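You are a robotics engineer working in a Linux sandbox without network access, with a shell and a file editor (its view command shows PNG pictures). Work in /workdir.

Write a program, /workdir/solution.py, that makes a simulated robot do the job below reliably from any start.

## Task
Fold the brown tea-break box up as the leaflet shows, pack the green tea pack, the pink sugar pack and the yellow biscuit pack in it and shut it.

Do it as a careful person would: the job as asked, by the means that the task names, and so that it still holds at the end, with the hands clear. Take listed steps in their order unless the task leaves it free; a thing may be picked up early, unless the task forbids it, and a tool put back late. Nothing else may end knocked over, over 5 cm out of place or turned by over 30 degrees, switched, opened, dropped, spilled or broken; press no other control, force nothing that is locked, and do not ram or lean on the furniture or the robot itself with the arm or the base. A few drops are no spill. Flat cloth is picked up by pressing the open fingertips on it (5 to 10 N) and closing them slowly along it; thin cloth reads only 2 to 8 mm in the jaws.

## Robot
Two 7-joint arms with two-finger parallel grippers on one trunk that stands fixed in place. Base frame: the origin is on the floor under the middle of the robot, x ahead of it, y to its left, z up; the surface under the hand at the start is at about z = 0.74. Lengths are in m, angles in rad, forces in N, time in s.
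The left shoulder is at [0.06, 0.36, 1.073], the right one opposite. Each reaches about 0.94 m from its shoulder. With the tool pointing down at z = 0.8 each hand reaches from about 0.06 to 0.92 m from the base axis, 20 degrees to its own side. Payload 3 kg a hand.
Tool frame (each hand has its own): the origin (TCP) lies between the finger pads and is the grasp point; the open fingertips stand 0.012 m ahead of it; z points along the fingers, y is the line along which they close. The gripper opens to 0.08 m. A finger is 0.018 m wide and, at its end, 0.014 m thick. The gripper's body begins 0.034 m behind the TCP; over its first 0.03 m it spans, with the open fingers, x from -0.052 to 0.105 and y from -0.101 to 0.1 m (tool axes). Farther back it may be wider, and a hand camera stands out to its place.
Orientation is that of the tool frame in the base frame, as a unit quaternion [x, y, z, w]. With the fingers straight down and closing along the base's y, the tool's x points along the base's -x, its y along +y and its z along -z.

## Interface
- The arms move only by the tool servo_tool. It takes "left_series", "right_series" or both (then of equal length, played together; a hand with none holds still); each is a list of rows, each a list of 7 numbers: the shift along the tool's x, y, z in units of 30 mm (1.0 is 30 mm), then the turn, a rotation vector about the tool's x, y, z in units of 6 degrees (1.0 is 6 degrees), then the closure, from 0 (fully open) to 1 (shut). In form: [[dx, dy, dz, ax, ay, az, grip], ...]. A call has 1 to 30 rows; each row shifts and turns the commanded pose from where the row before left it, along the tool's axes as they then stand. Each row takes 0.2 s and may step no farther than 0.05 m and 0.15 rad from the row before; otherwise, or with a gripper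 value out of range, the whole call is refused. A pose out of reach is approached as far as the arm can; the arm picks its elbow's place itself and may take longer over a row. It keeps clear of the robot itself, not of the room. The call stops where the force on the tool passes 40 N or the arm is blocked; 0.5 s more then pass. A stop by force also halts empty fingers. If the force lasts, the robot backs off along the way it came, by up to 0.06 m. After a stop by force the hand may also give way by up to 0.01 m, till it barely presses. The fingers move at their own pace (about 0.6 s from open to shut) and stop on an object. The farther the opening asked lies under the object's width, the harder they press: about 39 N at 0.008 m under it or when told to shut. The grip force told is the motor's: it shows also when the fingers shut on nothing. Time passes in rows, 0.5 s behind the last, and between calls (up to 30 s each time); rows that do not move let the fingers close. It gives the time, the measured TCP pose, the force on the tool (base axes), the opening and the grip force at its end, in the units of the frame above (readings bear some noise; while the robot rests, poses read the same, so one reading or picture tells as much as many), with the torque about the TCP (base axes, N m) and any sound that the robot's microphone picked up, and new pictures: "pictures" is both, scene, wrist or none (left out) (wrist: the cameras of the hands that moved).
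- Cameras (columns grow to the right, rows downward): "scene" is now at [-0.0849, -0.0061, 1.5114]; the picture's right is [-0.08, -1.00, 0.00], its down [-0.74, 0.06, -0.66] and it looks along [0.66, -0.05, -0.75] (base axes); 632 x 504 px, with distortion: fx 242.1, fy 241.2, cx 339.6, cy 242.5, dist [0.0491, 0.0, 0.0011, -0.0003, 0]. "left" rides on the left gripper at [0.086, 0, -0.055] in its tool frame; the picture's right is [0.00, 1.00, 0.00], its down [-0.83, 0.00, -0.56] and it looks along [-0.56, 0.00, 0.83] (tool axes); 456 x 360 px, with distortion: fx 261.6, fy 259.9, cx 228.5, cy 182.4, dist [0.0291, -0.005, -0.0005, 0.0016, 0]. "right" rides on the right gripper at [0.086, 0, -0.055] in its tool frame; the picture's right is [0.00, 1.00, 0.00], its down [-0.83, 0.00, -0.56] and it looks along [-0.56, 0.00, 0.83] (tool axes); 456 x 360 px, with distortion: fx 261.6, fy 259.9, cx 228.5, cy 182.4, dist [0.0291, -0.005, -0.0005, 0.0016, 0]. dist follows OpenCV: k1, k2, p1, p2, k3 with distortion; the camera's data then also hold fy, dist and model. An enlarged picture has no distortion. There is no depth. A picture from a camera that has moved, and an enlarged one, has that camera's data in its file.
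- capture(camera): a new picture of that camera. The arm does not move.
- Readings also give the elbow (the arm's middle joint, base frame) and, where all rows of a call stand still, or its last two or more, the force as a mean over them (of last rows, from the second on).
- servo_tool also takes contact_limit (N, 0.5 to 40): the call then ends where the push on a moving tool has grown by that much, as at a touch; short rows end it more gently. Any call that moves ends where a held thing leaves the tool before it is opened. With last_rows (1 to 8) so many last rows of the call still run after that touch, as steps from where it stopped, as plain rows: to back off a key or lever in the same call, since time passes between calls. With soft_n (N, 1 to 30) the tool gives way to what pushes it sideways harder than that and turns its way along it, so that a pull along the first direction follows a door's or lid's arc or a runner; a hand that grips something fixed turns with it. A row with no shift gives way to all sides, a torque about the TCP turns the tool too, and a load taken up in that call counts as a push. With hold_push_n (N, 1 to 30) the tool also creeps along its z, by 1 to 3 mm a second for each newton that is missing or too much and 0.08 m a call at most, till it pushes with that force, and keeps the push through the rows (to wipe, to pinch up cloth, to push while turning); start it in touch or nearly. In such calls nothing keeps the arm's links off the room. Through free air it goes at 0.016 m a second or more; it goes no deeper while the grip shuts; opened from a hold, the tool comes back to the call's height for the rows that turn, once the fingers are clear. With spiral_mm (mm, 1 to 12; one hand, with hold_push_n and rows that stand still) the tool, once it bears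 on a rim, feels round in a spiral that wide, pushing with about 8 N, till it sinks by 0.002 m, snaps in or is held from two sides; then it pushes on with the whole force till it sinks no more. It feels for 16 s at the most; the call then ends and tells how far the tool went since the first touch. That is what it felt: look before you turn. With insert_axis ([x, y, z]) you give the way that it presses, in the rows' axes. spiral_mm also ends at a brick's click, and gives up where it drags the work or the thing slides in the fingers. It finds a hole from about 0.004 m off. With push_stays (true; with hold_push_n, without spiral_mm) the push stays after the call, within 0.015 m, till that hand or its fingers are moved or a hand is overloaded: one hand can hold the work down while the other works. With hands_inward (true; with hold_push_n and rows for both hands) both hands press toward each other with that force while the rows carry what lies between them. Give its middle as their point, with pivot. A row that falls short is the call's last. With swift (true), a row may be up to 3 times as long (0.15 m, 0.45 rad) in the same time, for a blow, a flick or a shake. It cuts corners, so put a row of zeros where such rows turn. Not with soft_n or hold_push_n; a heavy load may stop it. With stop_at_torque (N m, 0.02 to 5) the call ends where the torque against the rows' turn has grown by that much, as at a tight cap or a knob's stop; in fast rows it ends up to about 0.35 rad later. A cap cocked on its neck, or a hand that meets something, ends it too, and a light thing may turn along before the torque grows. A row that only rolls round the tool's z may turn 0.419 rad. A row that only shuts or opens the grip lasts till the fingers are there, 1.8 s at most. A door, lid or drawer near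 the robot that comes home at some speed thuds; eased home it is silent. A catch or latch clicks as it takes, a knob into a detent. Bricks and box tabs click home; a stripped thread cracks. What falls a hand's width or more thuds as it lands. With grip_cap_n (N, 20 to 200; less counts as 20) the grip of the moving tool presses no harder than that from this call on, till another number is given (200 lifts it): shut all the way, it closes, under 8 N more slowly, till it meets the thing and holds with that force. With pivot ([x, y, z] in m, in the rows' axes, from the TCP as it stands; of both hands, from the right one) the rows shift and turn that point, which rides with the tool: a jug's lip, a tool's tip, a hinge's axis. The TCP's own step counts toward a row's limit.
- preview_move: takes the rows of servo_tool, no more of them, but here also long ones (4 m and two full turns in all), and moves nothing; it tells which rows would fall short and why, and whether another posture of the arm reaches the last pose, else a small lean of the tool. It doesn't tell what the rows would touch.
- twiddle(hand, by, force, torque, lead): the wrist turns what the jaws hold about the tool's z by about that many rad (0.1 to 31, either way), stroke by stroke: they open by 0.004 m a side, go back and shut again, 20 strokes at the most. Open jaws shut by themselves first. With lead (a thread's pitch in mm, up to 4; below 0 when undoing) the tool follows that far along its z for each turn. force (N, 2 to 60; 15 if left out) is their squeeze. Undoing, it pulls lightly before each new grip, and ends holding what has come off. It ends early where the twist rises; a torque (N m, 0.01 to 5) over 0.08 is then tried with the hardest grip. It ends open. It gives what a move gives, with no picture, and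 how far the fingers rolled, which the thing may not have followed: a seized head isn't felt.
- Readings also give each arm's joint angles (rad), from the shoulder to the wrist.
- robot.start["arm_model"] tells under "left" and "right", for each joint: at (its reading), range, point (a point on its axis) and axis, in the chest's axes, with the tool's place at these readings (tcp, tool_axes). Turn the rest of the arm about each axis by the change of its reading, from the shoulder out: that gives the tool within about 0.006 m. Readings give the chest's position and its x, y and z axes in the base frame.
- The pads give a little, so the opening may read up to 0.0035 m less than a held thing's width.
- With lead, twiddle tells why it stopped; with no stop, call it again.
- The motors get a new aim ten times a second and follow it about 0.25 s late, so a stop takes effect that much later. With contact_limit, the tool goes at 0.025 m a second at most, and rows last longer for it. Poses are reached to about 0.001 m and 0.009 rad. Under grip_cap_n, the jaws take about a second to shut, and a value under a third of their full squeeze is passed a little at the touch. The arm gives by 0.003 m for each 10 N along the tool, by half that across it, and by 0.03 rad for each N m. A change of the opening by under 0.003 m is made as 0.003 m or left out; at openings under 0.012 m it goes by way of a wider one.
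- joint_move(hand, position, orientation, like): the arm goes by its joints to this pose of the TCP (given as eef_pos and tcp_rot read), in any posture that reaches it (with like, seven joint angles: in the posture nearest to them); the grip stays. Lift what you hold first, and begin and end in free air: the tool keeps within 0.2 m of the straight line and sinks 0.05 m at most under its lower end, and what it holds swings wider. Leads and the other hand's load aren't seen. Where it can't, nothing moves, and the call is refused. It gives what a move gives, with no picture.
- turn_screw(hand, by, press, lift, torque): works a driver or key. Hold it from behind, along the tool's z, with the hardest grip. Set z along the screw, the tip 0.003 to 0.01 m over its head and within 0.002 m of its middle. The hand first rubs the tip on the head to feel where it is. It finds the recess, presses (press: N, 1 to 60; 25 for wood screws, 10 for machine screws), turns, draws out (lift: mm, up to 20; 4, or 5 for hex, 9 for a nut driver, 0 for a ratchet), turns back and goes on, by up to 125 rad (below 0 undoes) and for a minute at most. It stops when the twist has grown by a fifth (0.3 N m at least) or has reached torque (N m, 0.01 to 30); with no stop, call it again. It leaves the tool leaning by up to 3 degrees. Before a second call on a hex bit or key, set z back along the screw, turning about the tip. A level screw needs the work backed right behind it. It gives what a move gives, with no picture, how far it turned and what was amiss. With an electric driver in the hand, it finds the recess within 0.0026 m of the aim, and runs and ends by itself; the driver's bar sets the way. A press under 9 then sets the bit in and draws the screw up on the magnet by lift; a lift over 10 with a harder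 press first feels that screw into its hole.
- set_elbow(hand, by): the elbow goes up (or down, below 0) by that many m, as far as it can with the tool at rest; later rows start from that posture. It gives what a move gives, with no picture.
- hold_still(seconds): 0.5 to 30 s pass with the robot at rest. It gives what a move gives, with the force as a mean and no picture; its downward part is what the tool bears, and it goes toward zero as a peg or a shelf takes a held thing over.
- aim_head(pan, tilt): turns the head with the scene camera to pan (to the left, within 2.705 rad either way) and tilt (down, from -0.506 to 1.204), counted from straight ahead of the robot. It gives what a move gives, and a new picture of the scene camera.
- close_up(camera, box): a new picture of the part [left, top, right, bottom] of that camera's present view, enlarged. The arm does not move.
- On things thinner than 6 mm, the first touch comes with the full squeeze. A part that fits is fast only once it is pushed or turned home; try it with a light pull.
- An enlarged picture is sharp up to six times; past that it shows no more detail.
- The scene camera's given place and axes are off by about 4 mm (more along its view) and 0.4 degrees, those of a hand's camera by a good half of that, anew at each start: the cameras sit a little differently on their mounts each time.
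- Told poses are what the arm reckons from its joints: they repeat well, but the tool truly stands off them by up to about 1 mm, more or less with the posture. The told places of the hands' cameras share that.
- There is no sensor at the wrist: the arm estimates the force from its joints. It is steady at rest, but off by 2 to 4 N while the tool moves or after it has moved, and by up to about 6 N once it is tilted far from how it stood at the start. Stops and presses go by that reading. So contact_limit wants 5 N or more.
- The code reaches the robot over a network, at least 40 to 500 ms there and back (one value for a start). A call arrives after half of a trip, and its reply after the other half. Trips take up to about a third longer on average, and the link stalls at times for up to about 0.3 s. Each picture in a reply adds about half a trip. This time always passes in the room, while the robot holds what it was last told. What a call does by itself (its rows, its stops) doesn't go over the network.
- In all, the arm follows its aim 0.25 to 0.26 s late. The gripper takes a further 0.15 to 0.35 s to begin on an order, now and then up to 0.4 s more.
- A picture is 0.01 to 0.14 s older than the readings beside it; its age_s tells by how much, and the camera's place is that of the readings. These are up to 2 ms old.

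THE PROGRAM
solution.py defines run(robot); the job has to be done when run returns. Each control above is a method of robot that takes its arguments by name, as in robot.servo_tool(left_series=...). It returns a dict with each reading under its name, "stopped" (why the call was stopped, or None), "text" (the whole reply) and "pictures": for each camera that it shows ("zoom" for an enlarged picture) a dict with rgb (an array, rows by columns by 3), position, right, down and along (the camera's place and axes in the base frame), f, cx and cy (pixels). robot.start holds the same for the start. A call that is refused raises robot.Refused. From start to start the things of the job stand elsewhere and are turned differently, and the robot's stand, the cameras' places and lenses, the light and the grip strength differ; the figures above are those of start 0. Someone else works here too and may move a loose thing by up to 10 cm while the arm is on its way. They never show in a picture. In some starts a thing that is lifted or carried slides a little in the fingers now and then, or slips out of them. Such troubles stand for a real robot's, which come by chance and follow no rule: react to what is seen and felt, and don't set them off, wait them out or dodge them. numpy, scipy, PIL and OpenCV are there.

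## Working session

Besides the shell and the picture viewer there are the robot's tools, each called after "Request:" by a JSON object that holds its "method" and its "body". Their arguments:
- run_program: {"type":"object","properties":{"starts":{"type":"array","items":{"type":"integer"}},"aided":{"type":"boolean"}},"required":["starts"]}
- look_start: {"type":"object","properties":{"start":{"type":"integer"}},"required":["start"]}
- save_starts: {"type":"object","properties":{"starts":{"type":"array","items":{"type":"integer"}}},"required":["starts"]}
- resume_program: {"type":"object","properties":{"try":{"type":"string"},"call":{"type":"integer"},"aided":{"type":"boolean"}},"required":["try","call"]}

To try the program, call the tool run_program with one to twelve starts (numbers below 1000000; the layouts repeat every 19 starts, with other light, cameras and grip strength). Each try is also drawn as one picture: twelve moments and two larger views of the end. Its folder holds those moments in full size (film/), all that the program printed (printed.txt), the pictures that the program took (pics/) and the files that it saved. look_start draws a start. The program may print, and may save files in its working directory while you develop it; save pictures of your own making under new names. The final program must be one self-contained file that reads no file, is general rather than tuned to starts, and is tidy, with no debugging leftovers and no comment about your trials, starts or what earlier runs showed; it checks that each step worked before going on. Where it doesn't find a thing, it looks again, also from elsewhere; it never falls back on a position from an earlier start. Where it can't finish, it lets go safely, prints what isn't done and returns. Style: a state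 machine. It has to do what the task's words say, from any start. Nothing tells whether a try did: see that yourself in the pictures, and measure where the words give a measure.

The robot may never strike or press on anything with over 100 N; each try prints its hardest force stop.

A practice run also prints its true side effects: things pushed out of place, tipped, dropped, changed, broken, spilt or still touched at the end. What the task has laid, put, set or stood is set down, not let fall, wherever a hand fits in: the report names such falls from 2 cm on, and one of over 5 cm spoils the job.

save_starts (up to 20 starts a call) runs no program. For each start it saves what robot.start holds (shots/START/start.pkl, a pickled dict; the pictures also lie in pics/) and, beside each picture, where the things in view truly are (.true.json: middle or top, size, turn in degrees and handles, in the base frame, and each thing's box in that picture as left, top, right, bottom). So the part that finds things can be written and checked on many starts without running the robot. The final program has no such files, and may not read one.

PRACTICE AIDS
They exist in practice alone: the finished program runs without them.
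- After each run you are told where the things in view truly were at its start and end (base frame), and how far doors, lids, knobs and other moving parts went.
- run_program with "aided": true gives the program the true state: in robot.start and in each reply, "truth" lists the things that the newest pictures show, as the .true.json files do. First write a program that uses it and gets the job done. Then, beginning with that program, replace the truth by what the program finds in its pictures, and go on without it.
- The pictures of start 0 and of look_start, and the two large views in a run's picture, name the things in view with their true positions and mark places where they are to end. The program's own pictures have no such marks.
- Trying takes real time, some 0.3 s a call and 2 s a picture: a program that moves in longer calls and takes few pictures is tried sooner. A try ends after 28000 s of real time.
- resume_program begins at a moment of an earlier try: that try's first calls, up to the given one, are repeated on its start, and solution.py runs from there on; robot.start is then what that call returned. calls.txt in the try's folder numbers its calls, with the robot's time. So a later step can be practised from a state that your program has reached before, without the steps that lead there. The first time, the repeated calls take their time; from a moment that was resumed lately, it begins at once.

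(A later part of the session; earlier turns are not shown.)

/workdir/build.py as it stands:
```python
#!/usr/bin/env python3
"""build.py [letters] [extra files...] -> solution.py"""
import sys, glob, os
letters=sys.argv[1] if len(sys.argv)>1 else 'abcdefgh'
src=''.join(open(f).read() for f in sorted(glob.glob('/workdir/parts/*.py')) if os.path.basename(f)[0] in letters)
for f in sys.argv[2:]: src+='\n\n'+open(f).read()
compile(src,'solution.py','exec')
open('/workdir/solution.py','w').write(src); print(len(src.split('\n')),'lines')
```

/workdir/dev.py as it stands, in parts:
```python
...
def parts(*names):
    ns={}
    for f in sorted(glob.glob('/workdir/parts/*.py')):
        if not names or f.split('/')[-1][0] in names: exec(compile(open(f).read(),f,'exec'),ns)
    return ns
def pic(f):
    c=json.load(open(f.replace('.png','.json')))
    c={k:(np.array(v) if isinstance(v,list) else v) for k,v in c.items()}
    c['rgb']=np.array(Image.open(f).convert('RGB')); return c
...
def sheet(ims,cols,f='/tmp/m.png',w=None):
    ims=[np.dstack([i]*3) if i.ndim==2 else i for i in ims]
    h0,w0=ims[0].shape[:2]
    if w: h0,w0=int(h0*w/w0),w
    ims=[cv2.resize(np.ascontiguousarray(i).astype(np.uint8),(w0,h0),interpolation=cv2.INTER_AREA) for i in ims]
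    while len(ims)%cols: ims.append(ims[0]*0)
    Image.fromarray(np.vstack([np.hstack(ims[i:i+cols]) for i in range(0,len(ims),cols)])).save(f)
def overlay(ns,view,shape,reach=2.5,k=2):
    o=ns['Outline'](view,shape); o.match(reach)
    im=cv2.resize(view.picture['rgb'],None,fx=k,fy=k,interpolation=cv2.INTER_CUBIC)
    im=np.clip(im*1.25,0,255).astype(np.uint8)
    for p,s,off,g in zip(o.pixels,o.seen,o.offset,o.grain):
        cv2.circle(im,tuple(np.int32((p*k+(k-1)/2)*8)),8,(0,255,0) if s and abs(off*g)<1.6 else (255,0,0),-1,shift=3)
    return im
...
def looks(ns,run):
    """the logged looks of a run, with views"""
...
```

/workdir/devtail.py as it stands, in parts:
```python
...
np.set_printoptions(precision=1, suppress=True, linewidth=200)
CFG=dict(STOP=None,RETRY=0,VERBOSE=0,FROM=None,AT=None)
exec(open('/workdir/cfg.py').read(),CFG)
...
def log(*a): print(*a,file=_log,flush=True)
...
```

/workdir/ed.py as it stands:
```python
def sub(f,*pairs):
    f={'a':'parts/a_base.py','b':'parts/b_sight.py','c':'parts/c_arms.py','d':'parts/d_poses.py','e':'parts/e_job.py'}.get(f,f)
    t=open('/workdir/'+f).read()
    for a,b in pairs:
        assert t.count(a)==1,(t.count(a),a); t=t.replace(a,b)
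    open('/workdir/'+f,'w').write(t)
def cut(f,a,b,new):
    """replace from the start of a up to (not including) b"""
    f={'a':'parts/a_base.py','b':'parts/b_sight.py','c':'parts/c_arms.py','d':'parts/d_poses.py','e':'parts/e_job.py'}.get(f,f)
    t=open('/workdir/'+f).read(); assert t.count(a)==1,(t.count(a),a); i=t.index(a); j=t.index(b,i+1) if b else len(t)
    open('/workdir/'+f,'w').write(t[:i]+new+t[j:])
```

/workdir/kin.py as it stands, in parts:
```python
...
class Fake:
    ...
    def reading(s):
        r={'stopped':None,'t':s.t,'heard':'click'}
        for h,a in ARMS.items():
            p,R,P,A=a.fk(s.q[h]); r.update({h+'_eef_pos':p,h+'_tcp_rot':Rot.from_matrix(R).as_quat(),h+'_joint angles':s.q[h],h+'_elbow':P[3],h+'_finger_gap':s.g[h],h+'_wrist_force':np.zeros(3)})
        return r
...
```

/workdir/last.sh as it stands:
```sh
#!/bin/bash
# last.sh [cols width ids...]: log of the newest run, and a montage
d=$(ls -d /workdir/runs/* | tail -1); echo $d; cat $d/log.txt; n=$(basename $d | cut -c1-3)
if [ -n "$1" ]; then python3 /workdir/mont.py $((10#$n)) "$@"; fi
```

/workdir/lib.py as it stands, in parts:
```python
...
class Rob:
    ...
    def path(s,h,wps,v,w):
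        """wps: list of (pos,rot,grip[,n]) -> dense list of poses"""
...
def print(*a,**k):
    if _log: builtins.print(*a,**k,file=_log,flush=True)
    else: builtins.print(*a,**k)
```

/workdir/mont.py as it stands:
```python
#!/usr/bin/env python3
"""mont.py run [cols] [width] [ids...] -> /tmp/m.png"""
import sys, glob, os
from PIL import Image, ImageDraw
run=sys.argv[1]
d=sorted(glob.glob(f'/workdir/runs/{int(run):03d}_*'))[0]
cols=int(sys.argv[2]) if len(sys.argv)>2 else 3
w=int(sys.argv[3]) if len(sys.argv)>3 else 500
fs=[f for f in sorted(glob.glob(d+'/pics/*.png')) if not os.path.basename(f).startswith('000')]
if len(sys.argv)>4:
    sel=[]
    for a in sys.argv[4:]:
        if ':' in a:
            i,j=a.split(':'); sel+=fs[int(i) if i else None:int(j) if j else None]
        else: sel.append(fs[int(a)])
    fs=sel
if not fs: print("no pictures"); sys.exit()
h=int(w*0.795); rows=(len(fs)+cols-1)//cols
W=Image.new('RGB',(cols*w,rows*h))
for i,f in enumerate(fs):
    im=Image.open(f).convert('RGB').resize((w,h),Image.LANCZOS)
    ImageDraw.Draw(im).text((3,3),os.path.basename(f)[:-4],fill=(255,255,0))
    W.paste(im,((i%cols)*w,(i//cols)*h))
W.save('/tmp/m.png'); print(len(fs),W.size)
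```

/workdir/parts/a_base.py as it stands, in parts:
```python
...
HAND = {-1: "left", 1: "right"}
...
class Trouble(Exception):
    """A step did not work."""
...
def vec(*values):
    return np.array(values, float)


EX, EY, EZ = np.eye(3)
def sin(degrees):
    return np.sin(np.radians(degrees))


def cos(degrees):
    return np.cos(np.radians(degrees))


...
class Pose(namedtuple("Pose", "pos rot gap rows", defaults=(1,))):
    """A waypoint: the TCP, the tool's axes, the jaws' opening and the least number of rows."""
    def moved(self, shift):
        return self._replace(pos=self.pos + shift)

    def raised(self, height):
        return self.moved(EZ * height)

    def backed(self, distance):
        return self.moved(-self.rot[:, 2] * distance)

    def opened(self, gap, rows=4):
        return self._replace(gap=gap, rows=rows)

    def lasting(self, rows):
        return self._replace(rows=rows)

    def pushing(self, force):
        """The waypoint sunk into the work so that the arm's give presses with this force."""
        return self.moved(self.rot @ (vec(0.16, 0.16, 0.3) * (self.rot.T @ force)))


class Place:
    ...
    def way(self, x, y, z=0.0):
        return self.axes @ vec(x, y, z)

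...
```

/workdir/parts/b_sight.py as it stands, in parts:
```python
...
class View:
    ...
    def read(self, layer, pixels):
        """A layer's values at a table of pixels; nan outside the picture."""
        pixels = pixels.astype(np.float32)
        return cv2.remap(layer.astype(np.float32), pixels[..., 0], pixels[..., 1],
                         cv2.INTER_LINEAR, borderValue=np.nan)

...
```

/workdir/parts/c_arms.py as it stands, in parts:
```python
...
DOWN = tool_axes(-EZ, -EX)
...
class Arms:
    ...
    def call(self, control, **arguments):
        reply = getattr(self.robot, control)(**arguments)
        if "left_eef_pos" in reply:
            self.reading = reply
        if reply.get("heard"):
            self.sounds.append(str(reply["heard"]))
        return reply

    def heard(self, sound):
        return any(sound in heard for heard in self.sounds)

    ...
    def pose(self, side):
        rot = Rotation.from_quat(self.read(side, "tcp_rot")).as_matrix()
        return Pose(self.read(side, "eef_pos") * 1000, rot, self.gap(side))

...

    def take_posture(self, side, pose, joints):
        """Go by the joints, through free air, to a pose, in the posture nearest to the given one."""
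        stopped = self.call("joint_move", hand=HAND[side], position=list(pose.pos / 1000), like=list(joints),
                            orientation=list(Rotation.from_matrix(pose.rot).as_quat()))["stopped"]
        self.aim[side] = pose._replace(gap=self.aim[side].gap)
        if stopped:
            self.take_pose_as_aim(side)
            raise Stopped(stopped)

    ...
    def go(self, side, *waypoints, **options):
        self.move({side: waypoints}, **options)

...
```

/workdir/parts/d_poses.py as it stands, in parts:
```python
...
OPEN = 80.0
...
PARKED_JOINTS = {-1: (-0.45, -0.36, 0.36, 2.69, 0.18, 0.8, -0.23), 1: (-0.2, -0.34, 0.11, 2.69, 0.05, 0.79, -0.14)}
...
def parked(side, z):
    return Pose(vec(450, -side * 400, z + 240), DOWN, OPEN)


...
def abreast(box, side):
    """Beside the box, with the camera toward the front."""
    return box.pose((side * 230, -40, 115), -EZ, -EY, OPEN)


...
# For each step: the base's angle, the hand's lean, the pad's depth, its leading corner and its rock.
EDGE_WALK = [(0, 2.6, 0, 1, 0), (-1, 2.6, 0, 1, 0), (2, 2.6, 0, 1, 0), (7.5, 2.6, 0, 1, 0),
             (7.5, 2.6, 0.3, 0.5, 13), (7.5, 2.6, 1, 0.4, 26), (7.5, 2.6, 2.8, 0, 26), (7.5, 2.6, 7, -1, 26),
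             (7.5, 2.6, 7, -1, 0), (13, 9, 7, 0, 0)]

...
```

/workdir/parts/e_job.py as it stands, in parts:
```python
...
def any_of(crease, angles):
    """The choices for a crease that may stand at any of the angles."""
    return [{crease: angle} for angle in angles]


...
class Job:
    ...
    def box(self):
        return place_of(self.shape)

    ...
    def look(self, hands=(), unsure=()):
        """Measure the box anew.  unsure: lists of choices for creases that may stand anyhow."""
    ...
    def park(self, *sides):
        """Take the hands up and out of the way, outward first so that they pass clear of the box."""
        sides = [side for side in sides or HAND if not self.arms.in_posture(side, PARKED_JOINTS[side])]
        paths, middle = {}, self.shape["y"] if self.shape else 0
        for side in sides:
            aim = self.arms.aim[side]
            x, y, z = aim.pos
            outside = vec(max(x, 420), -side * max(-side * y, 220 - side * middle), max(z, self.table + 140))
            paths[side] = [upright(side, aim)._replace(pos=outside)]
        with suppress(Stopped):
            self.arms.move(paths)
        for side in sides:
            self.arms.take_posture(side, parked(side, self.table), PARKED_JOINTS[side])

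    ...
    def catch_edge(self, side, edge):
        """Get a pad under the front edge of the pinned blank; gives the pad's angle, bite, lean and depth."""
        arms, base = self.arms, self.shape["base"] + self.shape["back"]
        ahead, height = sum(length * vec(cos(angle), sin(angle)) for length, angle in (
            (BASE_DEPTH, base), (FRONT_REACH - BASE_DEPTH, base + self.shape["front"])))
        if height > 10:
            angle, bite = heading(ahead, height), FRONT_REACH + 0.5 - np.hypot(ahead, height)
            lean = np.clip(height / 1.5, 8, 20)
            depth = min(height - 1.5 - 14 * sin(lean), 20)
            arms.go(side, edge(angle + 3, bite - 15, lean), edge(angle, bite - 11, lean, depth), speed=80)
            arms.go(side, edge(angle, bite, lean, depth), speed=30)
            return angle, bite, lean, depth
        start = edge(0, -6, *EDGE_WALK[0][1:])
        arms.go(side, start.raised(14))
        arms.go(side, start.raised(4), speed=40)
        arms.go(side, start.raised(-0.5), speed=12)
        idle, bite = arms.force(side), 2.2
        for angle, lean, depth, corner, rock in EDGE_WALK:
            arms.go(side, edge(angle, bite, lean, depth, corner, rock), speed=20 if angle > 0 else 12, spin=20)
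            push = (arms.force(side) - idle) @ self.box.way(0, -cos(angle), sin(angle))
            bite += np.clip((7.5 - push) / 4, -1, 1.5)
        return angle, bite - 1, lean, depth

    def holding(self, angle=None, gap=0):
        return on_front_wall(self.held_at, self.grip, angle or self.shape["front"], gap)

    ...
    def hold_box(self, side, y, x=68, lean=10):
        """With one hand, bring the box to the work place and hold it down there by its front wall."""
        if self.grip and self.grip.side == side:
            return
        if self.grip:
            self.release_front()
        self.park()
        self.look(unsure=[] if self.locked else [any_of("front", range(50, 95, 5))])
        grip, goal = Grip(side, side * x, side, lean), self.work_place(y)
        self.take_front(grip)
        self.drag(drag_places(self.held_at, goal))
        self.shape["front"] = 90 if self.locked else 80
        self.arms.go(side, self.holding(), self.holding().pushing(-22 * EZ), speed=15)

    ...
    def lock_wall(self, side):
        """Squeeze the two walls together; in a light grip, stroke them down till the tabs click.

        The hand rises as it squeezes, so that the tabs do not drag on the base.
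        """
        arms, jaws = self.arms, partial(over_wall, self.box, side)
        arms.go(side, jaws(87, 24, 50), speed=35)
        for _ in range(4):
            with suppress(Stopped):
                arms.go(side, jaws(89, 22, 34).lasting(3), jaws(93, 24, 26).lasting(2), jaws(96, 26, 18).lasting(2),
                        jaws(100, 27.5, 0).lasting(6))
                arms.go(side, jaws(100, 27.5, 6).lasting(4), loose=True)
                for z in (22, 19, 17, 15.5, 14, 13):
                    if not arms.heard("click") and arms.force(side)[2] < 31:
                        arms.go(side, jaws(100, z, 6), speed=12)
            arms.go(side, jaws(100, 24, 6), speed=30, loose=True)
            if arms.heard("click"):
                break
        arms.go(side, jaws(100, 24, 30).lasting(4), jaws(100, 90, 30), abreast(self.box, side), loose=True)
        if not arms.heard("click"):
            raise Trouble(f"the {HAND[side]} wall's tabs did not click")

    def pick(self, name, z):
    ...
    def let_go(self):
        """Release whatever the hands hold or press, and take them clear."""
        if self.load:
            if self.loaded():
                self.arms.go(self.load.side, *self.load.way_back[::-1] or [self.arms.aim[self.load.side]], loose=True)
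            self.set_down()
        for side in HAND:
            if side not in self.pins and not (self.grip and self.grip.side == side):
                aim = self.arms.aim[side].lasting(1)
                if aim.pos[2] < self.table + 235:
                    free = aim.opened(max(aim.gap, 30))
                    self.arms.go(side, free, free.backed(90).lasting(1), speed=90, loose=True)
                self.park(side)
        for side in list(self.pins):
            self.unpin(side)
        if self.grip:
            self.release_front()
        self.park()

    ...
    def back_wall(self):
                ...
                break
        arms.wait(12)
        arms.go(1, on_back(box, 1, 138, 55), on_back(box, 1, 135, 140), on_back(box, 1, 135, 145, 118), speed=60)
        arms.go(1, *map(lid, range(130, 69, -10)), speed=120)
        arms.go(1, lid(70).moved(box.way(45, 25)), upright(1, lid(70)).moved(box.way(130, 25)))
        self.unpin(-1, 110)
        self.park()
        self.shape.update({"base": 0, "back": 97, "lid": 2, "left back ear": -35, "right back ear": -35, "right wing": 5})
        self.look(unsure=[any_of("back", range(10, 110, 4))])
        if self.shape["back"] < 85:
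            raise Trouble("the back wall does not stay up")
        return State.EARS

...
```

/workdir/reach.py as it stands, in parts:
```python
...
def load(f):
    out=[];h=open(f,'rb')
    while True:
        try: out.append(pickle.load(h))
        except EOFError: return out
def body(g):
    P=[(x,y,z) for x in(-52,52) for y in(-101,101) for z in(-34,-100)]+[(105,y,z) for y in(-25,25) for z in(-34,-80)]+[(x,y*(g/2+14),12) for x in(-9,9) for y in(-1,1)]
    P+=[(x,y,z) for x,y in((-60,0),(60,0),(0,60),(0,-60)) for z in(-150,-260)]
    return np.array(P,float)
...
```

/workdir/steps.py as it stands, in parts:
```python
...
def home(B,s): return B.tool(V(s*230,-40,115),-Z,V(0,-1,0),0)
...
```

```bash
cd /workdir && python3 - <<'EOF'
import sys; sys.path.insert(0,'/workdir')
from dev import *
ns=parts()
L=pickle.load(open('runs/090_start25/looks.pkl','rb'))
ims=[]
for l in L:
    n=l['pics'][0][0]
    if n in (105,110):
        p=pic('runs/090_start25/pics/%s_zoom.png'%{105:'130',110:'136'}[n])
        v=ns['View']('scene',p,l['mounts'],l['balls'][0])
        print(n,{k:round(float(x),2) for k,x in l['fit'].items()})
        ims.append(overlay(ns,v,l['fit']))
sheet(ims,2,w=800)
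EOF
```

```text
105 {'base': 0.0, 'front': 65.2, 'back': 92.81, 'lid': -0.14, 'tuck': 0.4, 'left outer': 1.3, 'left top': -1.56, 'left inner': 0.62, 'left back ear': -43.27, 'left front ear': 0.47, 'left wing': -1.48, 'right outer': 1.32, 'right top': -1.8, 'right inner': 0.93, 'right back ear': -43.05, 'right front ear': 0.61, 'right wing': -0.17, 'x': 447.48, 'y': -1.51, 'z': 740.0, 'yaw': -90.89}
110 {'base': 0.0, 'front': 54.61, 'back': 93.26, 'lid': -0.23, 'tuck': 0.14, 'left outer': -0.92, 'left top': 0.3, 'left inner': 1.31, 'left back ear': -42.73, 'left front ear': 0.06, 'left wing': -0.72, 'right outer': -0.61, 'right top': -0.21, 'right inner': 1.5, 'right back ear': -42.7, 'right front ear': -0.03, 'right wing': 0.13, 'x': 448.9, 'y': -1.56, 'z': 740.0, 'yaw': -90.93}
```

View /tmp/m.png

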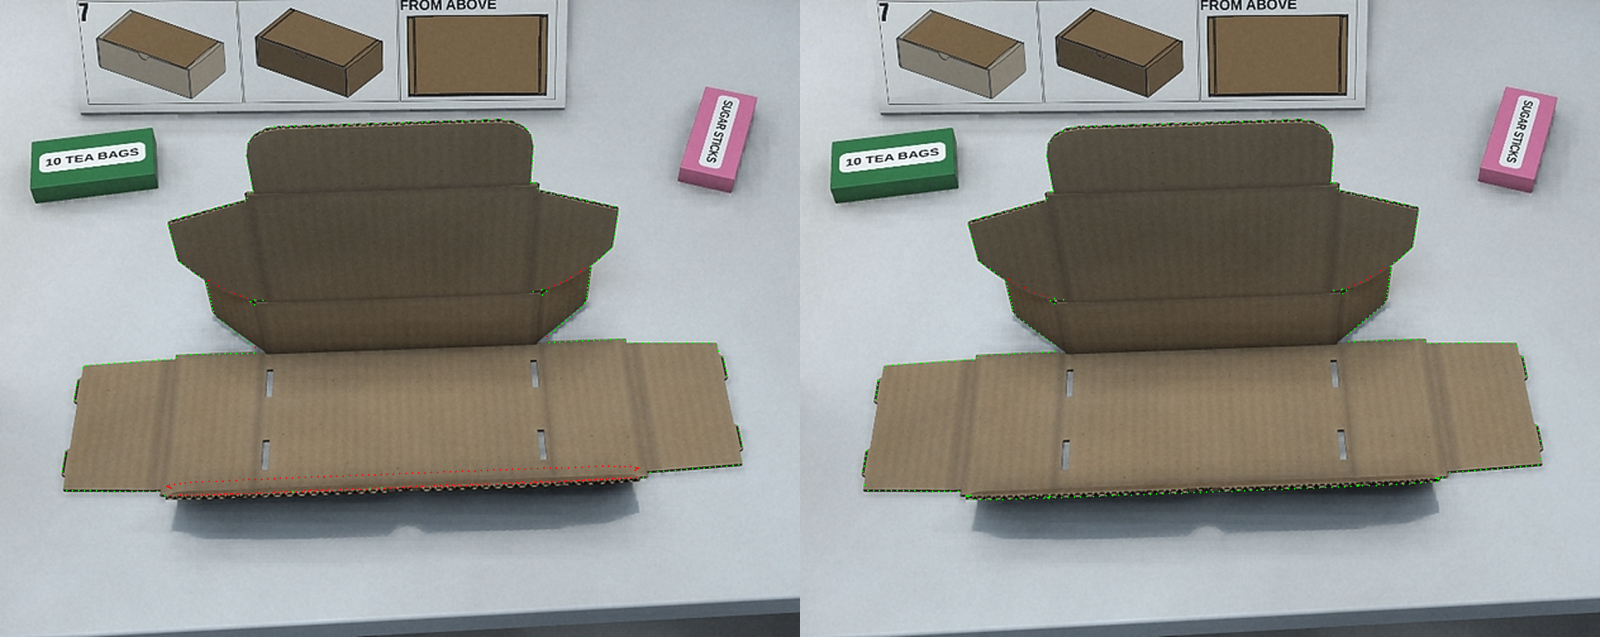

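```bash
cd /workdir && cat > /tmp/e3.py <<'EOF'
import sys; sys.path.insert(0,'/workdir')
from ed import *
cut('e','''        start = edge(0, -6, *EDGE_WALK[0][1:])''','''    def holding(self''','''        def flat(angle, bite):
            return edge(angle, bite, *EDGE_WALK[0][1:])

        def push():
            """The pad's push along the card, less what the table's friction may add to it."""
            force = arms.force(side) - idle
            return force @ self.box.way(0, -cos(angle), sin(angle)) - 0.6 * max(force[2], 0) * (not angle)

        for _ in range(3):
            arms.go(side, flat(0, -6).raised(14))
            arms.go(side, flat(0, -6).raised(4), speed=40)
            idle, angle = arms.force(side), 0
            with suppress(Stopped):
                arms.go(side, flat(0, -6).raised(-0.3), speed=6)
            for bite in np.arange(1.5, 8, 0.9):
                arms.go(side, flat(0, bite), speed=12)
                if push() > 7:
                    break
            arms.go(side, flat(-0.7, bite), speed=12)
            for angle, lean, depth, corner, rock in EDGE_WALK:
                arms.go(side, edge(angle, bite, lean, depth, corner, rock), speed=20, spin=20)
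                bite += np.clip((8 - push()) / 4, -0.7, 1.5)
            if push() > 3:
                return angle, bite - 1, lean, depth
            arms.go(side, edge(angle, -10, lean), speed=60)
        raise Trouble("the front edge slips off the pad")

''')
sub('d',('EDGE_WALK = [(0, 2.6, 0, 1, 0), (-1, 2.6, 0, 1, 0), (2, 2.6, 0, 1, 0), (7.5, 2.6, 0, 1, 0),\n             (7.5, 2.6, 0.3, 0.5, 13), (7.5, 2.6, 1, 0.4, 26), (7.5, 2.6, 2.8, 0, 26), (7.5, 2.6, 7, -1, 26),\n             (7.5, 2.6, 7, -1, 0), (13, 9, 7, 0, 0)]',
 'EDGE_WALK = [(2, 2.6, 0, 1, 0), (7.5, 2.6, 0, 1, 0), (7.5, 2.6, 0.3, 0.5, 13), (7.5, 2.6, 1, 0.4, 26),\n             (7.5, 2.6, 2.8, 0, 26), (7.5, 2.6, 7, -1, 26), (7.5, 2.6, 7, -1, 0), (13, 9, 7, 0, 0)]'))
sub('e',
('self.look(unsure=[any_of("back", range(10, 110, 4))])','self.look(unsure=[any_of("back", range(10, 110, 4)), any_of("front", range(45, 80, 5))])'),
('any_of("front", range(50, 95, 5))','any_of("front", range(45, 95, 5))'),
('''        arms.go(side, jaws(100, 24, 30).lasting(4), jaws(100, 90, 30), abreast(self.box, side), loose=True)
        if not arms.heard("click"):
            raise Trouble(f"the {HAND[side]} wall's tabs did not click")
''','''        arms.go(side, jaws(100, 24, 30).lasting(4), jaws(100, 85, 30), loose=True)
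        if not arms.heard("click"):
            raise Trouble(f"the {HAND[side]} wall's tabs did not click")
        with suppress(Stopped):
            arms.go(side, jaws(100, 80, 0).lasting(4), jaws(100, 70, 0), speed=40)
            arms.go(side, jaws(100, 65.5, 0).pushing(-15 * EZ), speed=8)
        arms.go(side, jaws(100, 90, 0), abreast(self.box, side))
'''),
('''        The hand rises as it squeezes, so that the tabs do not drag on the base.
''','''        The hand rises as it squeezes, so that the tabs do not drag on the base.  A press on the
        wall's top sends them fully home.
'''),
('''        for side in sides:
            self.arms.take_posture(''','''        for side in sides:
            self.arms.draw_elbow_in(side)
            self.arms.take_posture('''),
('''        paths, middle = {}, self.shape["y"] if self.shape else 0
        for side in sides:
''','''        paths, middle = {}, self.shape["y"] if self.shape else 0
        for side in sides:
            self.arms.draw_elbow_in(side)
'''))
sub('c',('''    def take_posture(self''','''    def draw_elbow_in(self, side):
        """Raise an elbow that has swung far out, which brings it back toward the body."""
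        if -side * self.read(side, "elbow")[1] > 0.405:
            self.call("set_elbow", hand=HAND[side], by=0.03)

    def take_posture(self'''))
EOF
python3 /tmp/e3.py; cat > cfg.py <<'EOF'
STATE='/workdir/runs/090_start30/state_0029_FRONT_WALL.pkl'
lab='''
def show(t): log(t,arms.read(1,"elbow")*1000,arms.read(1,"joint angles"),arms.pose(1).pos,arms.reading.get("text","")[:150])
show("start")
r=arms.call("set_elbow",hand="right",by=0.03); show(r["stopped"])
r=arms.call("set_elbow",hand="right",by=0.03); show(r["stopped"])
job.pins={-1}
job.let_go(); show("end")
'''
EOF
./build.py abcde devtail.py; sed -n 58,62p runs/090_start30/calls.txt
```

```text
1892 lines
58 91.7 s capture
59 92.2 s capture
60 95.5 s servo_tool
61 97.1 s servo_tool
62 98.8 s joint_move
```

Request:
{"method": "resume_program", "body": {"try": "090_start30", "call": 60, "aided": true}}

```text
start 30: the program crashed; ended at 96 s after 0 calls; force stops 0; side effects: tea mailer back is still touched; picture: runs/091_start30/film.png
truly, at the start (base frame, m): brown tea-break box middle [0.51, -0.074, 0.741], turned -72.0 degrees; green tea pack middle [0.558, 0.268, 0.749], turned -17.0 degrees; brown tea-break box inside top [0.514, -0.072, 0.743], turned -72.0 degrees; pink sugar pack middle [0.596, -0.395, 0.748], turned -33.0 degrees; yellow biscuit pack middle [0.424, -0.356, 0.749], turned -88.0 degrees; brown tea-break box left back ear middle [0.556, 0.074, 0.741], turned to 0.0 degrees (shut 90.0, open 0.0); brown tea-break box left lid wing middle [0.646, 0.091, 0.741], turned to 0.0 degrees (shut 90.0, open 0.0); brown tea-break box left inner wall middle [0.448, 0.121, 0.741], turned to 0.0 degrees (shut 90.0, open 0.0); brown tea-break box left wall top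 middle [0.458, 0.088, 0.741], turned to 0.0 degrees (shut 90.0, open 0.0); brown tea-break box right inner wall middle [0.572, -0.268, 0.741], turned to 0.0 degrees (shut 90.0, open 0.0); brown tea-break box left outer wall middle [0.469, 0.055, 0.741], turned to -0.0 degrees (shut 90.0, open 0.0); brown tea-break box right wall top middle [0.562, -0.235, 0.741], turned to 0.0 degrees (shut 90.0, open 0.0); brown tea-break box right front ear middle [0.464, -0.221, 0.741], turned to -0.0 degrees (shut 90.0, open 0.0); brown tea-break box right outer wall middle [0.551, -0.202, 0.741], turned to -0.0 degrees (shut 90.0, open 0.0); brown tea-break box back wall middle [0.596, -0.046, 0.741], turned to -0.0 degrees (shut 90.0, open 0.0); brown tea-break box lid middle [0.681, -0.019, 0.741], turned to -0.0 degrees (shut 90.0, open 0.0)
truly, at the end (base frame, m): brown tea-break box middle [0.51, -0.074, 0.741], turned -72.0 degrees; green tea pack middle [0.591, 0.33, 0.749], turned -19.0 degrees; brown tea-break box inside top [0.514, -0.073, 0.743], turned -72.0 degrees; yellow biscuit pack middle [0.424, -0.356, 0.749], turned -88.0 degrees; brown tea-break box back wall middle [0.597, -0.046, 0.741], turned to -0.0 degrees (shut 90.0, open 0.0); brown tea-break box lid middle [0.681, -0.019, 0.741], turned to 0.0 degrees (shut 90.0, open 0.0); brown tea-break box left back ear middle [0.557, 0.073, 0.742], turned to 0.1 degrees (shut 90.0, open 0.0); brown tea-break box left lid wing middle [0.647, 0.091, 0.742], turned to 0.1 degrees (shut 90.0, open 0.0); brown tea-break box right back ear middle [0.634, -0.167, 0.742], turned to 0.1 degrees (shut 90.0, open 0.0); brown tea-break box left outer wall middle [0.469, 0.054, 0.742], turned to 0.0 degrees (shut 90.0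, open 0.0); brown tea-break box right lid wing middle [0.717, -0.129, 0.742], turned to 0.1 degrees (shut 90.0, open 0.0); brown tea-break box tuck flap middle [0.762, 0.007, 0.742], turned to -0.0 degrees (shut 90.0, open 0.0); brown tea-break box front wall middle [0.424, -0.102, 0.742], turned to 0.0 degrees (shut 90.0, open 0.0); brown tea-break box left wall top middle [0.458, 0.088, 0.742], turned to -0.0 degrees (shut 90.0, open 0.0); brown tea-break box right outer wall middle [0.552, -0.203, 0.742], turned to 0.0 degrees (shut 90.0, open 0.0); brown tea-break box right front ear middle [0.464, -0.222, 0.742], turned to -0.0 degrees (shut 90.0, open 0.0)
truly, parts that move: brown tea-break box left back ear turns from 90 (shut) to 0 (open) degrees: 0 at the start, 0 to 0.1 on the way, 0.1 at the end; brown tea-break box left lid wing turns from 90 (shut) to 0 (open) degrees: 0 at the start, 0 to 0.1 on the way, 0.1 at the end; brown tea-break box left inner wall turns from 90 (shut) to 0 (open) degrees: 0 at the start, 0 to 0 on the way, 0 at the end; brown tea-break box left wall top turns from 90 (shut) to 0 (open) degrees: 0 at the start, 0 to 0 on the way, -0 at the end; brown tea-break box right inner wall turns from 90 (shut) to 0 (open) degrees: 0 at the start, 0 to 0 on the way, 0 at the end; brown tea-break box left outer wall turns from 90 (shut) to 0 (open) degrees: -0 at the start, -0 to -0 on the way, 0 at the end; brown tea-break box right wall top turns from 90 (shut) to 0 (open) degrees: 0 at the start, 0 to 0 on the way, -0 at the end; brown tea-break box right front ear turns from 90 (shut) to 0 (open) degrees: -0 at the start, -0 to -0 on the way, -0 at the end
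Traceback (most recent call last):
  File "solution.py", line 1863, in run
    fns=[f for r_ in CFG['FROM'] for f in glob.glob(f"/workdir/runs/{r_}/state_*.pkl") if abs(t_of(f)-robot.start['t'])<0.02]
                     ~~~^^^^^^^^
TypeError: 'NoneType' object is not iterable
```

```bash
cd /workdir && ./last.sh | cut -c1-250
```

```text
/workdir/runs/091_start30
```

```bash
cd /workdir && echo "FROM=[]" >> cfg.py && sed -i 's/FROM=None/FROM=[]/' devtail.py && ./build.py abcde devtail.py
```

```text
1892 lines
```

Request:
{"method": "resume_program", "body": {"try": "090_start30", "call": 60, "aided": true}}

```text
start 30: the program crashed; ended at 101 s after 3 calls; force stops 0; side effects: tea mailer back is still touched; picture: runs/092_start30/film.png
truly, at the start (base frame, m): brown tea-break box middle [0.51, -0.074, 0.741], turned -72.0 degrees; green tea pack middle [0.558, 0.268, 0.749], turned -17.0 degrees; brown tea-break box inside top [0.514, -0.072, 0.743], turned -72.0 degrees; pink sugar pack middle [0.596, -0.395, 0.748], turned -33.0 degrees; yellow biscuit pack middle [0.424, -0.356, 0.749], turned -88.0 degrees; brown tea-break box left back ear middle [0.556, 0.074, 0.741], turned to 0.0 degrees (shut 90.0, open 0.0); brown tea-break box left lid wing middle [0.646, 0.091, 0.741], turned to 0.0 degrees (shut 90.0, open 0.0); brown tea-break box left inner wall middle [0.448, 0.121, 0.741], turned to 0.0 degrees (shut 90.0, open 0.0); brown tea-break box left wall top middle [0.458, 0.088, 0.741], turned to 0.0 degrees (shut 90.0, open 0.0); brown tea-break box right inner wall middle [0.572, -0.268, 0.741], turned to 0.0 degrees (shut 90.0, open 0.0); brown tea-break box left outer wall middle [0.469, 0.055, 0.741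], turned to -0.0 degrees (shut 90.0, open 0.0); brown tea-break box right wall top middle [0.562, -0.235, 0.741], turned to 0.0 degrees (shut 90.0, open 0.0); brown tea-break box right front ear middle [0.464, -0.221, 0.741], turned to -0.0 degrees (shut 90.0, open 0.0); brown tea-break box right outer wall middle [0.551, -0.202, 0.741], turned to -0.0 degrees (shut 90.0, open 0.0); brown tea-break box back wall middle [0.596, -0.046, 0.741], turned to -0.0 degrees (shut 90.0, open 0.0); brown tea-break box lid middle [0.681, -0.019, 0.741], turned to -0.0 degrees (shut 90.0, open 0.0)
truly, at the end (base frame, m): brown tea-break box middle [0.511, -0.074, 0.742], turned -72.0 degrees; green tea pack middle [0.591, 0.33, 0.749], turned -19.0 degrees; brown tea-break box inside top [0.515, -0.073, 0.743], turned -72.0 degrees; yellow biscuit pack middle [0.424, -0.356, 0.749], turned -88.0 degrees; brown tea-break box back wall middle [0.597, -0.046, 0.742], turned to -0.0 degrees (shut 90.0, open 0.0); brown tea-break box lid middle [0.682, -0.019, 0.742], turned to 0.0 degrees (shut 90.0, open 0.0); brown tea-break box left back ear middle [0.558, 0.073, 0.742], turned to 0.1 degrees (shut 90.0, open 0.0); brown tea-break box left lid wing middle [0.647, 0.091, 0.742], turned to 0.1 degrees (shut 90.0, open 0.0); brown tea-break box right back ear middle [0.634, -0.167, 0.742], turned to 0.1 degrees (shut 90.0, open 0.0); brown tea-break box left outer wall middle [0.47, 0.055, 0.742], turned to 0.0 degrees (shut 90.0, open 0.0); brown tea-break box right lid wing middle [0.718, -0.129, 0.742], turned to 0.1 degrees (shut 90.0, open 0.0); brown tea-break box tuck flap middle [0.763, 0.006, 0.742], turned to -0.0 degrees (shut 90.0, open 0.0); brown tea-break box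 left wall top middle [0.459, 0.088, 0.742], turned to -0.0 degrees (shut 90.0, open 0.0); brown tea-break box right outer wall middle [0.552, -0.203, 0.742], turned to 0.0 degrees (shut 90.0, open 0.0); brown tea-break box front wall middle [0.425, -0.102, 0.742], turned to 0.0 degrees (shut 90.0, open 0.0); brown tea-break box left inner wall middle [0.449, 0.12, 0.742], turned to -0.0 degrees (shut 90.0, open 0.0)
truly, parts that move: brown tea-break box left back ear turns from 90 (shut) to 0 (open) degrees: 0 at the start, 0 to 0.1 on the way, 0.1 at the end; brown tea-break box left lid wing turns from 90 (shut) to 0 (open) degrees: 0 at the start, 0 to 0.1 on the way, 0.1 at the end; brown tea-break box left inner wall turns from 90 (shut) to 0 (open) degrees: 0 at the start, 0 to 0 on the way, -0 at the end; brown tea-break box left wall top turns from 90 (shut) to 0 (open) degrees: 0 at the start, 0 to 0 on the way, -0 at the end; brown tea-break box right inner wall turns from 90 (shut) to 0 (open) degrees: 0 at the start, 0 to 0 on the way, 0 at the end; brown tea-break box left outer wall turns from 90 (shut) to 0 (open) degrees: -0 at the start, -0 to -0 on the way, 0 at the end; brown tea-break box right wall top turns from 90 (shut) to 0 (open) degrees: 0 at the start, 0 to 0 on the way, 0 at the end; brown tea-break box right front ear turns from 90 (shut) to 0 (open) degrees: -0 at the start, -0 to -0 on the way, -0 at the end
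Traceback (most recent call last):
  File "solution.py", line 1873, in run
    exec(CFG['lab'],dict(globals(),job=job,self=job,arms=job.arms,spy=spy)); return
    ~~~~^^^^^^^^^^^^^^^^^^^^^^^^^^^^^^^^^^^^^^^^^^^^^^^^^^^^^^^^^^^^^^^^^^^
  File "<string>", line 7, in <module>
  File "solution.py", line 1394, in let_go
    self.arms.go(side, free, free.backed(90).lasting(1), speed=90, loose=True)
    ~~~~~~~~~~~~^^^^^^^^^^^^^^^^^^^^^^^^^^^^^^^^^^^^^^^^^^^^^^^^^^^^^^^^^^^^^^
  File "solution.py", line 676, in go
    self.move({side: waypoints}, **options)
    ~~~~~~~~~^^^^^^^^^^^^^^^^^^^^^^^^^^^^^^
  File "solution.py", line 672, in move
    raise Stopped(stopped or f"an arm fell short by {distance:.0f} mm, {angle:.0f} degrees")
<run_path>.Stopped: stopped in row 8 (right hand): the arm was blocked (forearm on something outside); the commanded pose is now the measured one
```

```bash
cd /workdir && ./last.sh | cut -c1-250
```

```text
/workdir/runs/092_start30
resumed /workdir/runs/090_start30/state_0029_FRONT_WALL.pkl
start [ 137.1 -408.9 1387.3] [ 1.6 -0.2 -1.2  2.7 -1.2  0.2 -0.4] [ 428.1 -146.2  913.3] t: 95.5
left_eef_pos: [0.5942, -0.0267, 0.7579]
left_tcp_rot: [-0.149, 0.95, -0.043, -0.271]
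left_wrist_force: [-3.2, 6.0, 22.3]
left_wrist_torque: [0
None [ 126.9 -384.9 1392. ] [ 1.4 -0.2 -1.   2.8 -1.1  0.2 -0.5] [ 428.3 -145.9  913.4] t: 96.9
left_eef_pos: [0.5942, -0.0268, 0.7579]
left_tcp_rot: [-0.149, 0.95, -0.043, -0.271]
left_wrist_force: [-2.8, 4.4, 22.8]
left_wrist_torque: [0
None [ 126.9 -384.9 1392. ] [ 1.4 -0.2 -1.   2.8 -1.1  0.2 -0.5] [ 428.4 -145.9  913.4] t: 98.0
left_eef_pos: [0.5942, -0.0268, 0.7579]
left_tcp_rot: [-0.149, 0.95, -0.043, -0.271]
left_wrist_force: [-2.5, 3.8, 22.2]
left_wrist_torque: [0
   [32] stopped stopped in row 8 (right hand): the arm was blocked (forearm on something outside); the commanded pose is now t
```

```bash
cd /workdir && cat > /tmp/e4.py <<'EOF'
import sys; sys.path.insert(0,'/workdir')
from ed import *
cut('c','    def draw_elbow_in','    def take_posture(self','')
sub('e',('''            self.arms.draw_elbow_in(side)
            self.arms.take_posture(side, parked(side, self.table), PARKED_JOINTS[side])
''','''            home = partial(self.arms.take_posture, side, parked(side, self.table), PARKED_JOINTS[side])
            try:
                home()
            except Stopped:  # reaching forward draws the elbow in
                self.arms.go(side, Pose(vec(600, -side * 260, self.table + 270), DOWN, OPEN))
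                home()
'''),
('''            self.arms.draw_elbow_in(side)
''',''),
('''                    free = aim.opened(max(aim.gap, 30))
                    self.arms.go(side, free, free.backed(90).lasting(1), speed=90, loose=True)
''','''                    free, (x, y, z) = aim.opened(max(aim.gap, 30)), -90 * aim.rot[:, 2]
                    with suppress(Stopped):
                        self.arms.go(side, free, free.moved(vec(max(x, 0), y, z)).lasting(1), speed=90, loose=True)
'''))
EOF
python3 /tmp/e4.py; cat > cfg.py <<'EOF'
STATE='/workdir/runs/090_start30/state_0029_FRONT_WALL.pkl'
lab='''
def show(t): log(t,arms.read(1,"elbow")*1000,arms.read(1,"joint angles"),arms.pose(1).pos)
show("start")
job.pins={-1}
try: job.let_go()
except Trouble as e: log(e)
show("end")
'''
EOF
./build.py abcde devtail.py
```

```text
1891 lines
```

Request:
{"method": "resume_program", "body": {"try": "090_start30", "call": 60, "aided": true}}

```text
start 30: the program ran to its end; ended at 111 s after 7 calls; force stops 0; side effects: none; picture: runs/093_start30/film.png
truly, at the start (base frame, m): brown tea-break box middle [0.51, -0.074, 0.741], turned -72.0 degrees; green tea pack middle [0.558, 0.268, 0.749], turned -17.0 degrees; brown tea-break box inside top [0.514, -0.072, 0.743], turned -72.0 degrees; pink sugar pack middle [0.596, -0.395, 0.748], turned -33.0 degrees; yellow biscuit pack middle [0.424, -0.356, 0.749], turned -88.0 degrees; brown tea-break box left back ear middle [0.556, 0.074, 0.741], turned to 0.0 degrees (shut 90.0, open 0.0); brown tea-break box left lid wing middle [0.646, 0.091, 0.741], turned to 0.0 degrees (shut 90.0, open 0.0); brown tea-break box left inner wall middle [0.448, 0.121, 0.741], turned to 0.0 degrees (shut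 90.0, open 0.0); brown tea-break box left wall top middle [0.458, 0.088, 0.741], turned to 0.0 degrees (shut 90.0, open 0.0); brown tea-break box right inner wall middle [0.572, -0.268, 0.741], turned to 0.0 degrees (shut 90.0, open 0.0); brown tea-break box left outer wall middle [0.469, 0.055, 0.741], turned to -0.0 degrees (shut 90.0, open 0.0); brown tea-break box right wall top middle [0.562, -0.235, 0.741], turned to 0.0 degrees (shut 90.0, open 0.0); brown tea-break box right front ear middle [0.464, -0.221, 0.741], turned to -0.0 degrees (shut 90.0, open 0.0); brown tea-break box right outer wall middle [0.551, -0.202, 0.741], turned to -0.0 degrees (shut 90.0, open 0.0); brown tea-break box back wall middle [0.596, -0.046, 0.741], turned to -0.0 degrees (shut 90.0, open 0.0); brown tea-break box lid middle [0.681, -0.019, 0.741], turned to -0.0 degrees (shut 90.0, open 0.0)
truly, at the end (base frame, m): brown tea-break box middle [0.51, -0.075, 0.742], turned -72.0 degrees; green tea pack middle [0.591, 0.33, 0.749], turned -19.0 degrees; brown tea-break box inside top [0.514, -0.073, 0.743], turned -72.0 degrees; pink sugar pack middle [0.596, -0.395, 0.748], turned -33.0 degrees; yellow biscuit pack middle [0.424, -0.356, 0.749], turned -88.0 degrees; thumb nut middle [0.575, 0.52, 0.747], turned -90.0 degrees; brown tea-break box right front ear middle [0.464, -0.222, 0.742], turned to 0.0 degrees (shut 90.0, open 0.0); brown tea-break box right inner wall middle [0.573, -0.269, 0.742], turned to -0.0 degrees (shut 90.0, open 0.0); cup sign middle [0.666, 0.515, 0.795], turned -90.0 degrees; brown tea-break box right wall top middle [0.562, -0.236, 0.742], turned to -0.0 degrees (shut 90.0, open 0.0); brown tea-break box right outer wall middle [0.552,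 -0.203, 0.742], turned to 0.0 degrees (shut 90.0, open 0.0); thumb nut middle [0.575, 0.6, 0.747], turned -90.0 degrees; brown tea-break box left inner wall middle [0.448, 0.12, 0.742], turned to -0.0 degrees (shut 90.0, open 0.0); brown tea-break box right back ear middle [0.634, -0.167, 0.742], turned to 0.1 degrees (shut 90.0, open 0.0); brown tea-break box front wall middle [0.425, -0.102, 0.742], turned to 0.0 degrees (shut 90.0, open 0.0); strainer middle [0.665, 0.615, 0.752], turned -90.0 degrees
truly, parts that move: brown tea-break box left back ear turns from 90 (shut) to 0 (open) degrees: 0 at the start, 0 to 0.1 on the way, 0.1 at the end; brown tea-break box left lid wing turns from 90 (shut) to 0 (open) degrees: 0 at the start, 0 to 0.1 on the way, 0.1 at the end; brown tea-break box left inner wall turns from 90 (shut) to 0 (open) degrees: 0 at the start, 0 to 0 on the way, -0 at the end; brown tea-break box left wall top turns from 90 (shut) to 0 (open) degrees: 0 at the start, 0 to 0 on the way, -0 at the end; brown tea-break box right inner wall turns from 90 (shut) to 0 (open) degrees: 0 at the start, 0 to 0 on the way, -0 at the end; brown tea-break box left outer wall turns from 90 (shut) to 0 (open) degrees: -0 at the start, -0 to -0 on the way, 0 at the end; brown tea-break box right wall top turns from 90 (shut) to 0 (open) degrees: 0 at the start, 0 to 0 on the way, -0 at the end; brown tea-break box right front ear turns from 90 (shut) to 0 (open) degrees: -0 at the start, -0 to -0 on the way, 0 at the end
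```

```bash
cd /workdir && ./last.sh | cut -c1-250; cat $(ls -d runs/* | tail -1)/moves.txt | cut -c1-150
```

```text
/workdir/runs/093_start30
resumed /workdir/runs/090_start30/state_0029_FRONT_WALL.pkl
start [ 137.1 -408.9 1387.3] [ 1.6 -0.2 -1.2  2.7 -1.2  0.2 -0.4] [ 428.1 -146.2  913.3]
   [30] stopped stopped in row 7 (right hand): the arm was blocked (forearm on something outside); the commanded pose is now t
   [31] stopped stopped in row 2 (right hand): the arm was blocked (forearm on something outside); the commanded pose is now t
end [  34.  -346.1 1397.9] [-0.2 -0.3  0.1  2.7  0.   0.8 -0.1] [ 450.  -400.1  979.8]
   [30] Llet_go:1393 r(45.3,-95.2,178.6) F(0,-1,-1) g29.9 j2.8,-1.2,0.4,-0.5 e-0.44
   [31] Llet_go:1394>park:1133 r(47.5,-96.5,177.2) F(0,-1,-1) g29.9 j2.8,-1.1,0.3,-0.5 e-0.43
   [33] Llet_go:1396>unpin:1157 l(-19.1,88.0,20.1) F(-1,-1,0) g79.6 j1.3,-0.0,1.2,0.8 e0.27
   [34] Llet_go:1396>unpin:1158 l(-19.9,88.1,77.4) F(-1,-0,0) g79.6 j1.4,0.0,1.3,0.9 e0.27
   [35] Llet_go:1399>park:1133 l(-181.7,147.7,128.3) F(-0,0,-1) g79.6 j2.1,-0.2,0.7,0.8 e0.33
```

```bash
cd /workdir; ls; wc -l parts/*.py devtail.py; cat cfg.py | head -50; cat build.py
```

```text
__pycache__
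build.py
cams.pkl
cfg.py
dev.py
devtail.py
earsim.py
ed.py
ikfit.py
kin.py
last.sh
lay.py
lib.py
mm.py
model.py
mont.py
over.py
parts
pics
reach.py
runs
shots
solution.py
start0
steps.py
sum.sh
t.py
t2.py
t3.py
tops.py
viz.py
x
  218 parts/a_base.py
  299 parts/b_sight.py
  216 parts/c_arms.py
  255 parts/d_poses.py
  776 parts/e_job.py
  124 devtail.py
 1888 total
STATE='/workdir/runs/090_start30/state_0029_FRONT_WALL.pkl'
lab='''
def show(t): log(t,arms.read(1,"elbow")*1000,arms.read(1,"joint angles"),arms.pose(1).pos)
show("start")
job.pins={-1}
try: job.let_go()
except Trouble as e: log(e)
show("end")
'''
#!/usr/bin/env python3
"""build.py [letters] [extra files...] -> solution.py"""
import sys, glob, os
letters=sys.argv[1] if len(sys.argv)>1 else 'abcdefgh'
src=''.join(open(f).read() for f in sorted(glob.glob('/workdir/parts/*.py')) if os.path.basename(f)[0] in letters)
for f in sys.argv[2:]: src+='\n\n'+open(f).read()
compile(src,'solution.py','exec')
open('/workdir/solution.py','w').write(src); print(len(src.split('\n')),'lines')
```

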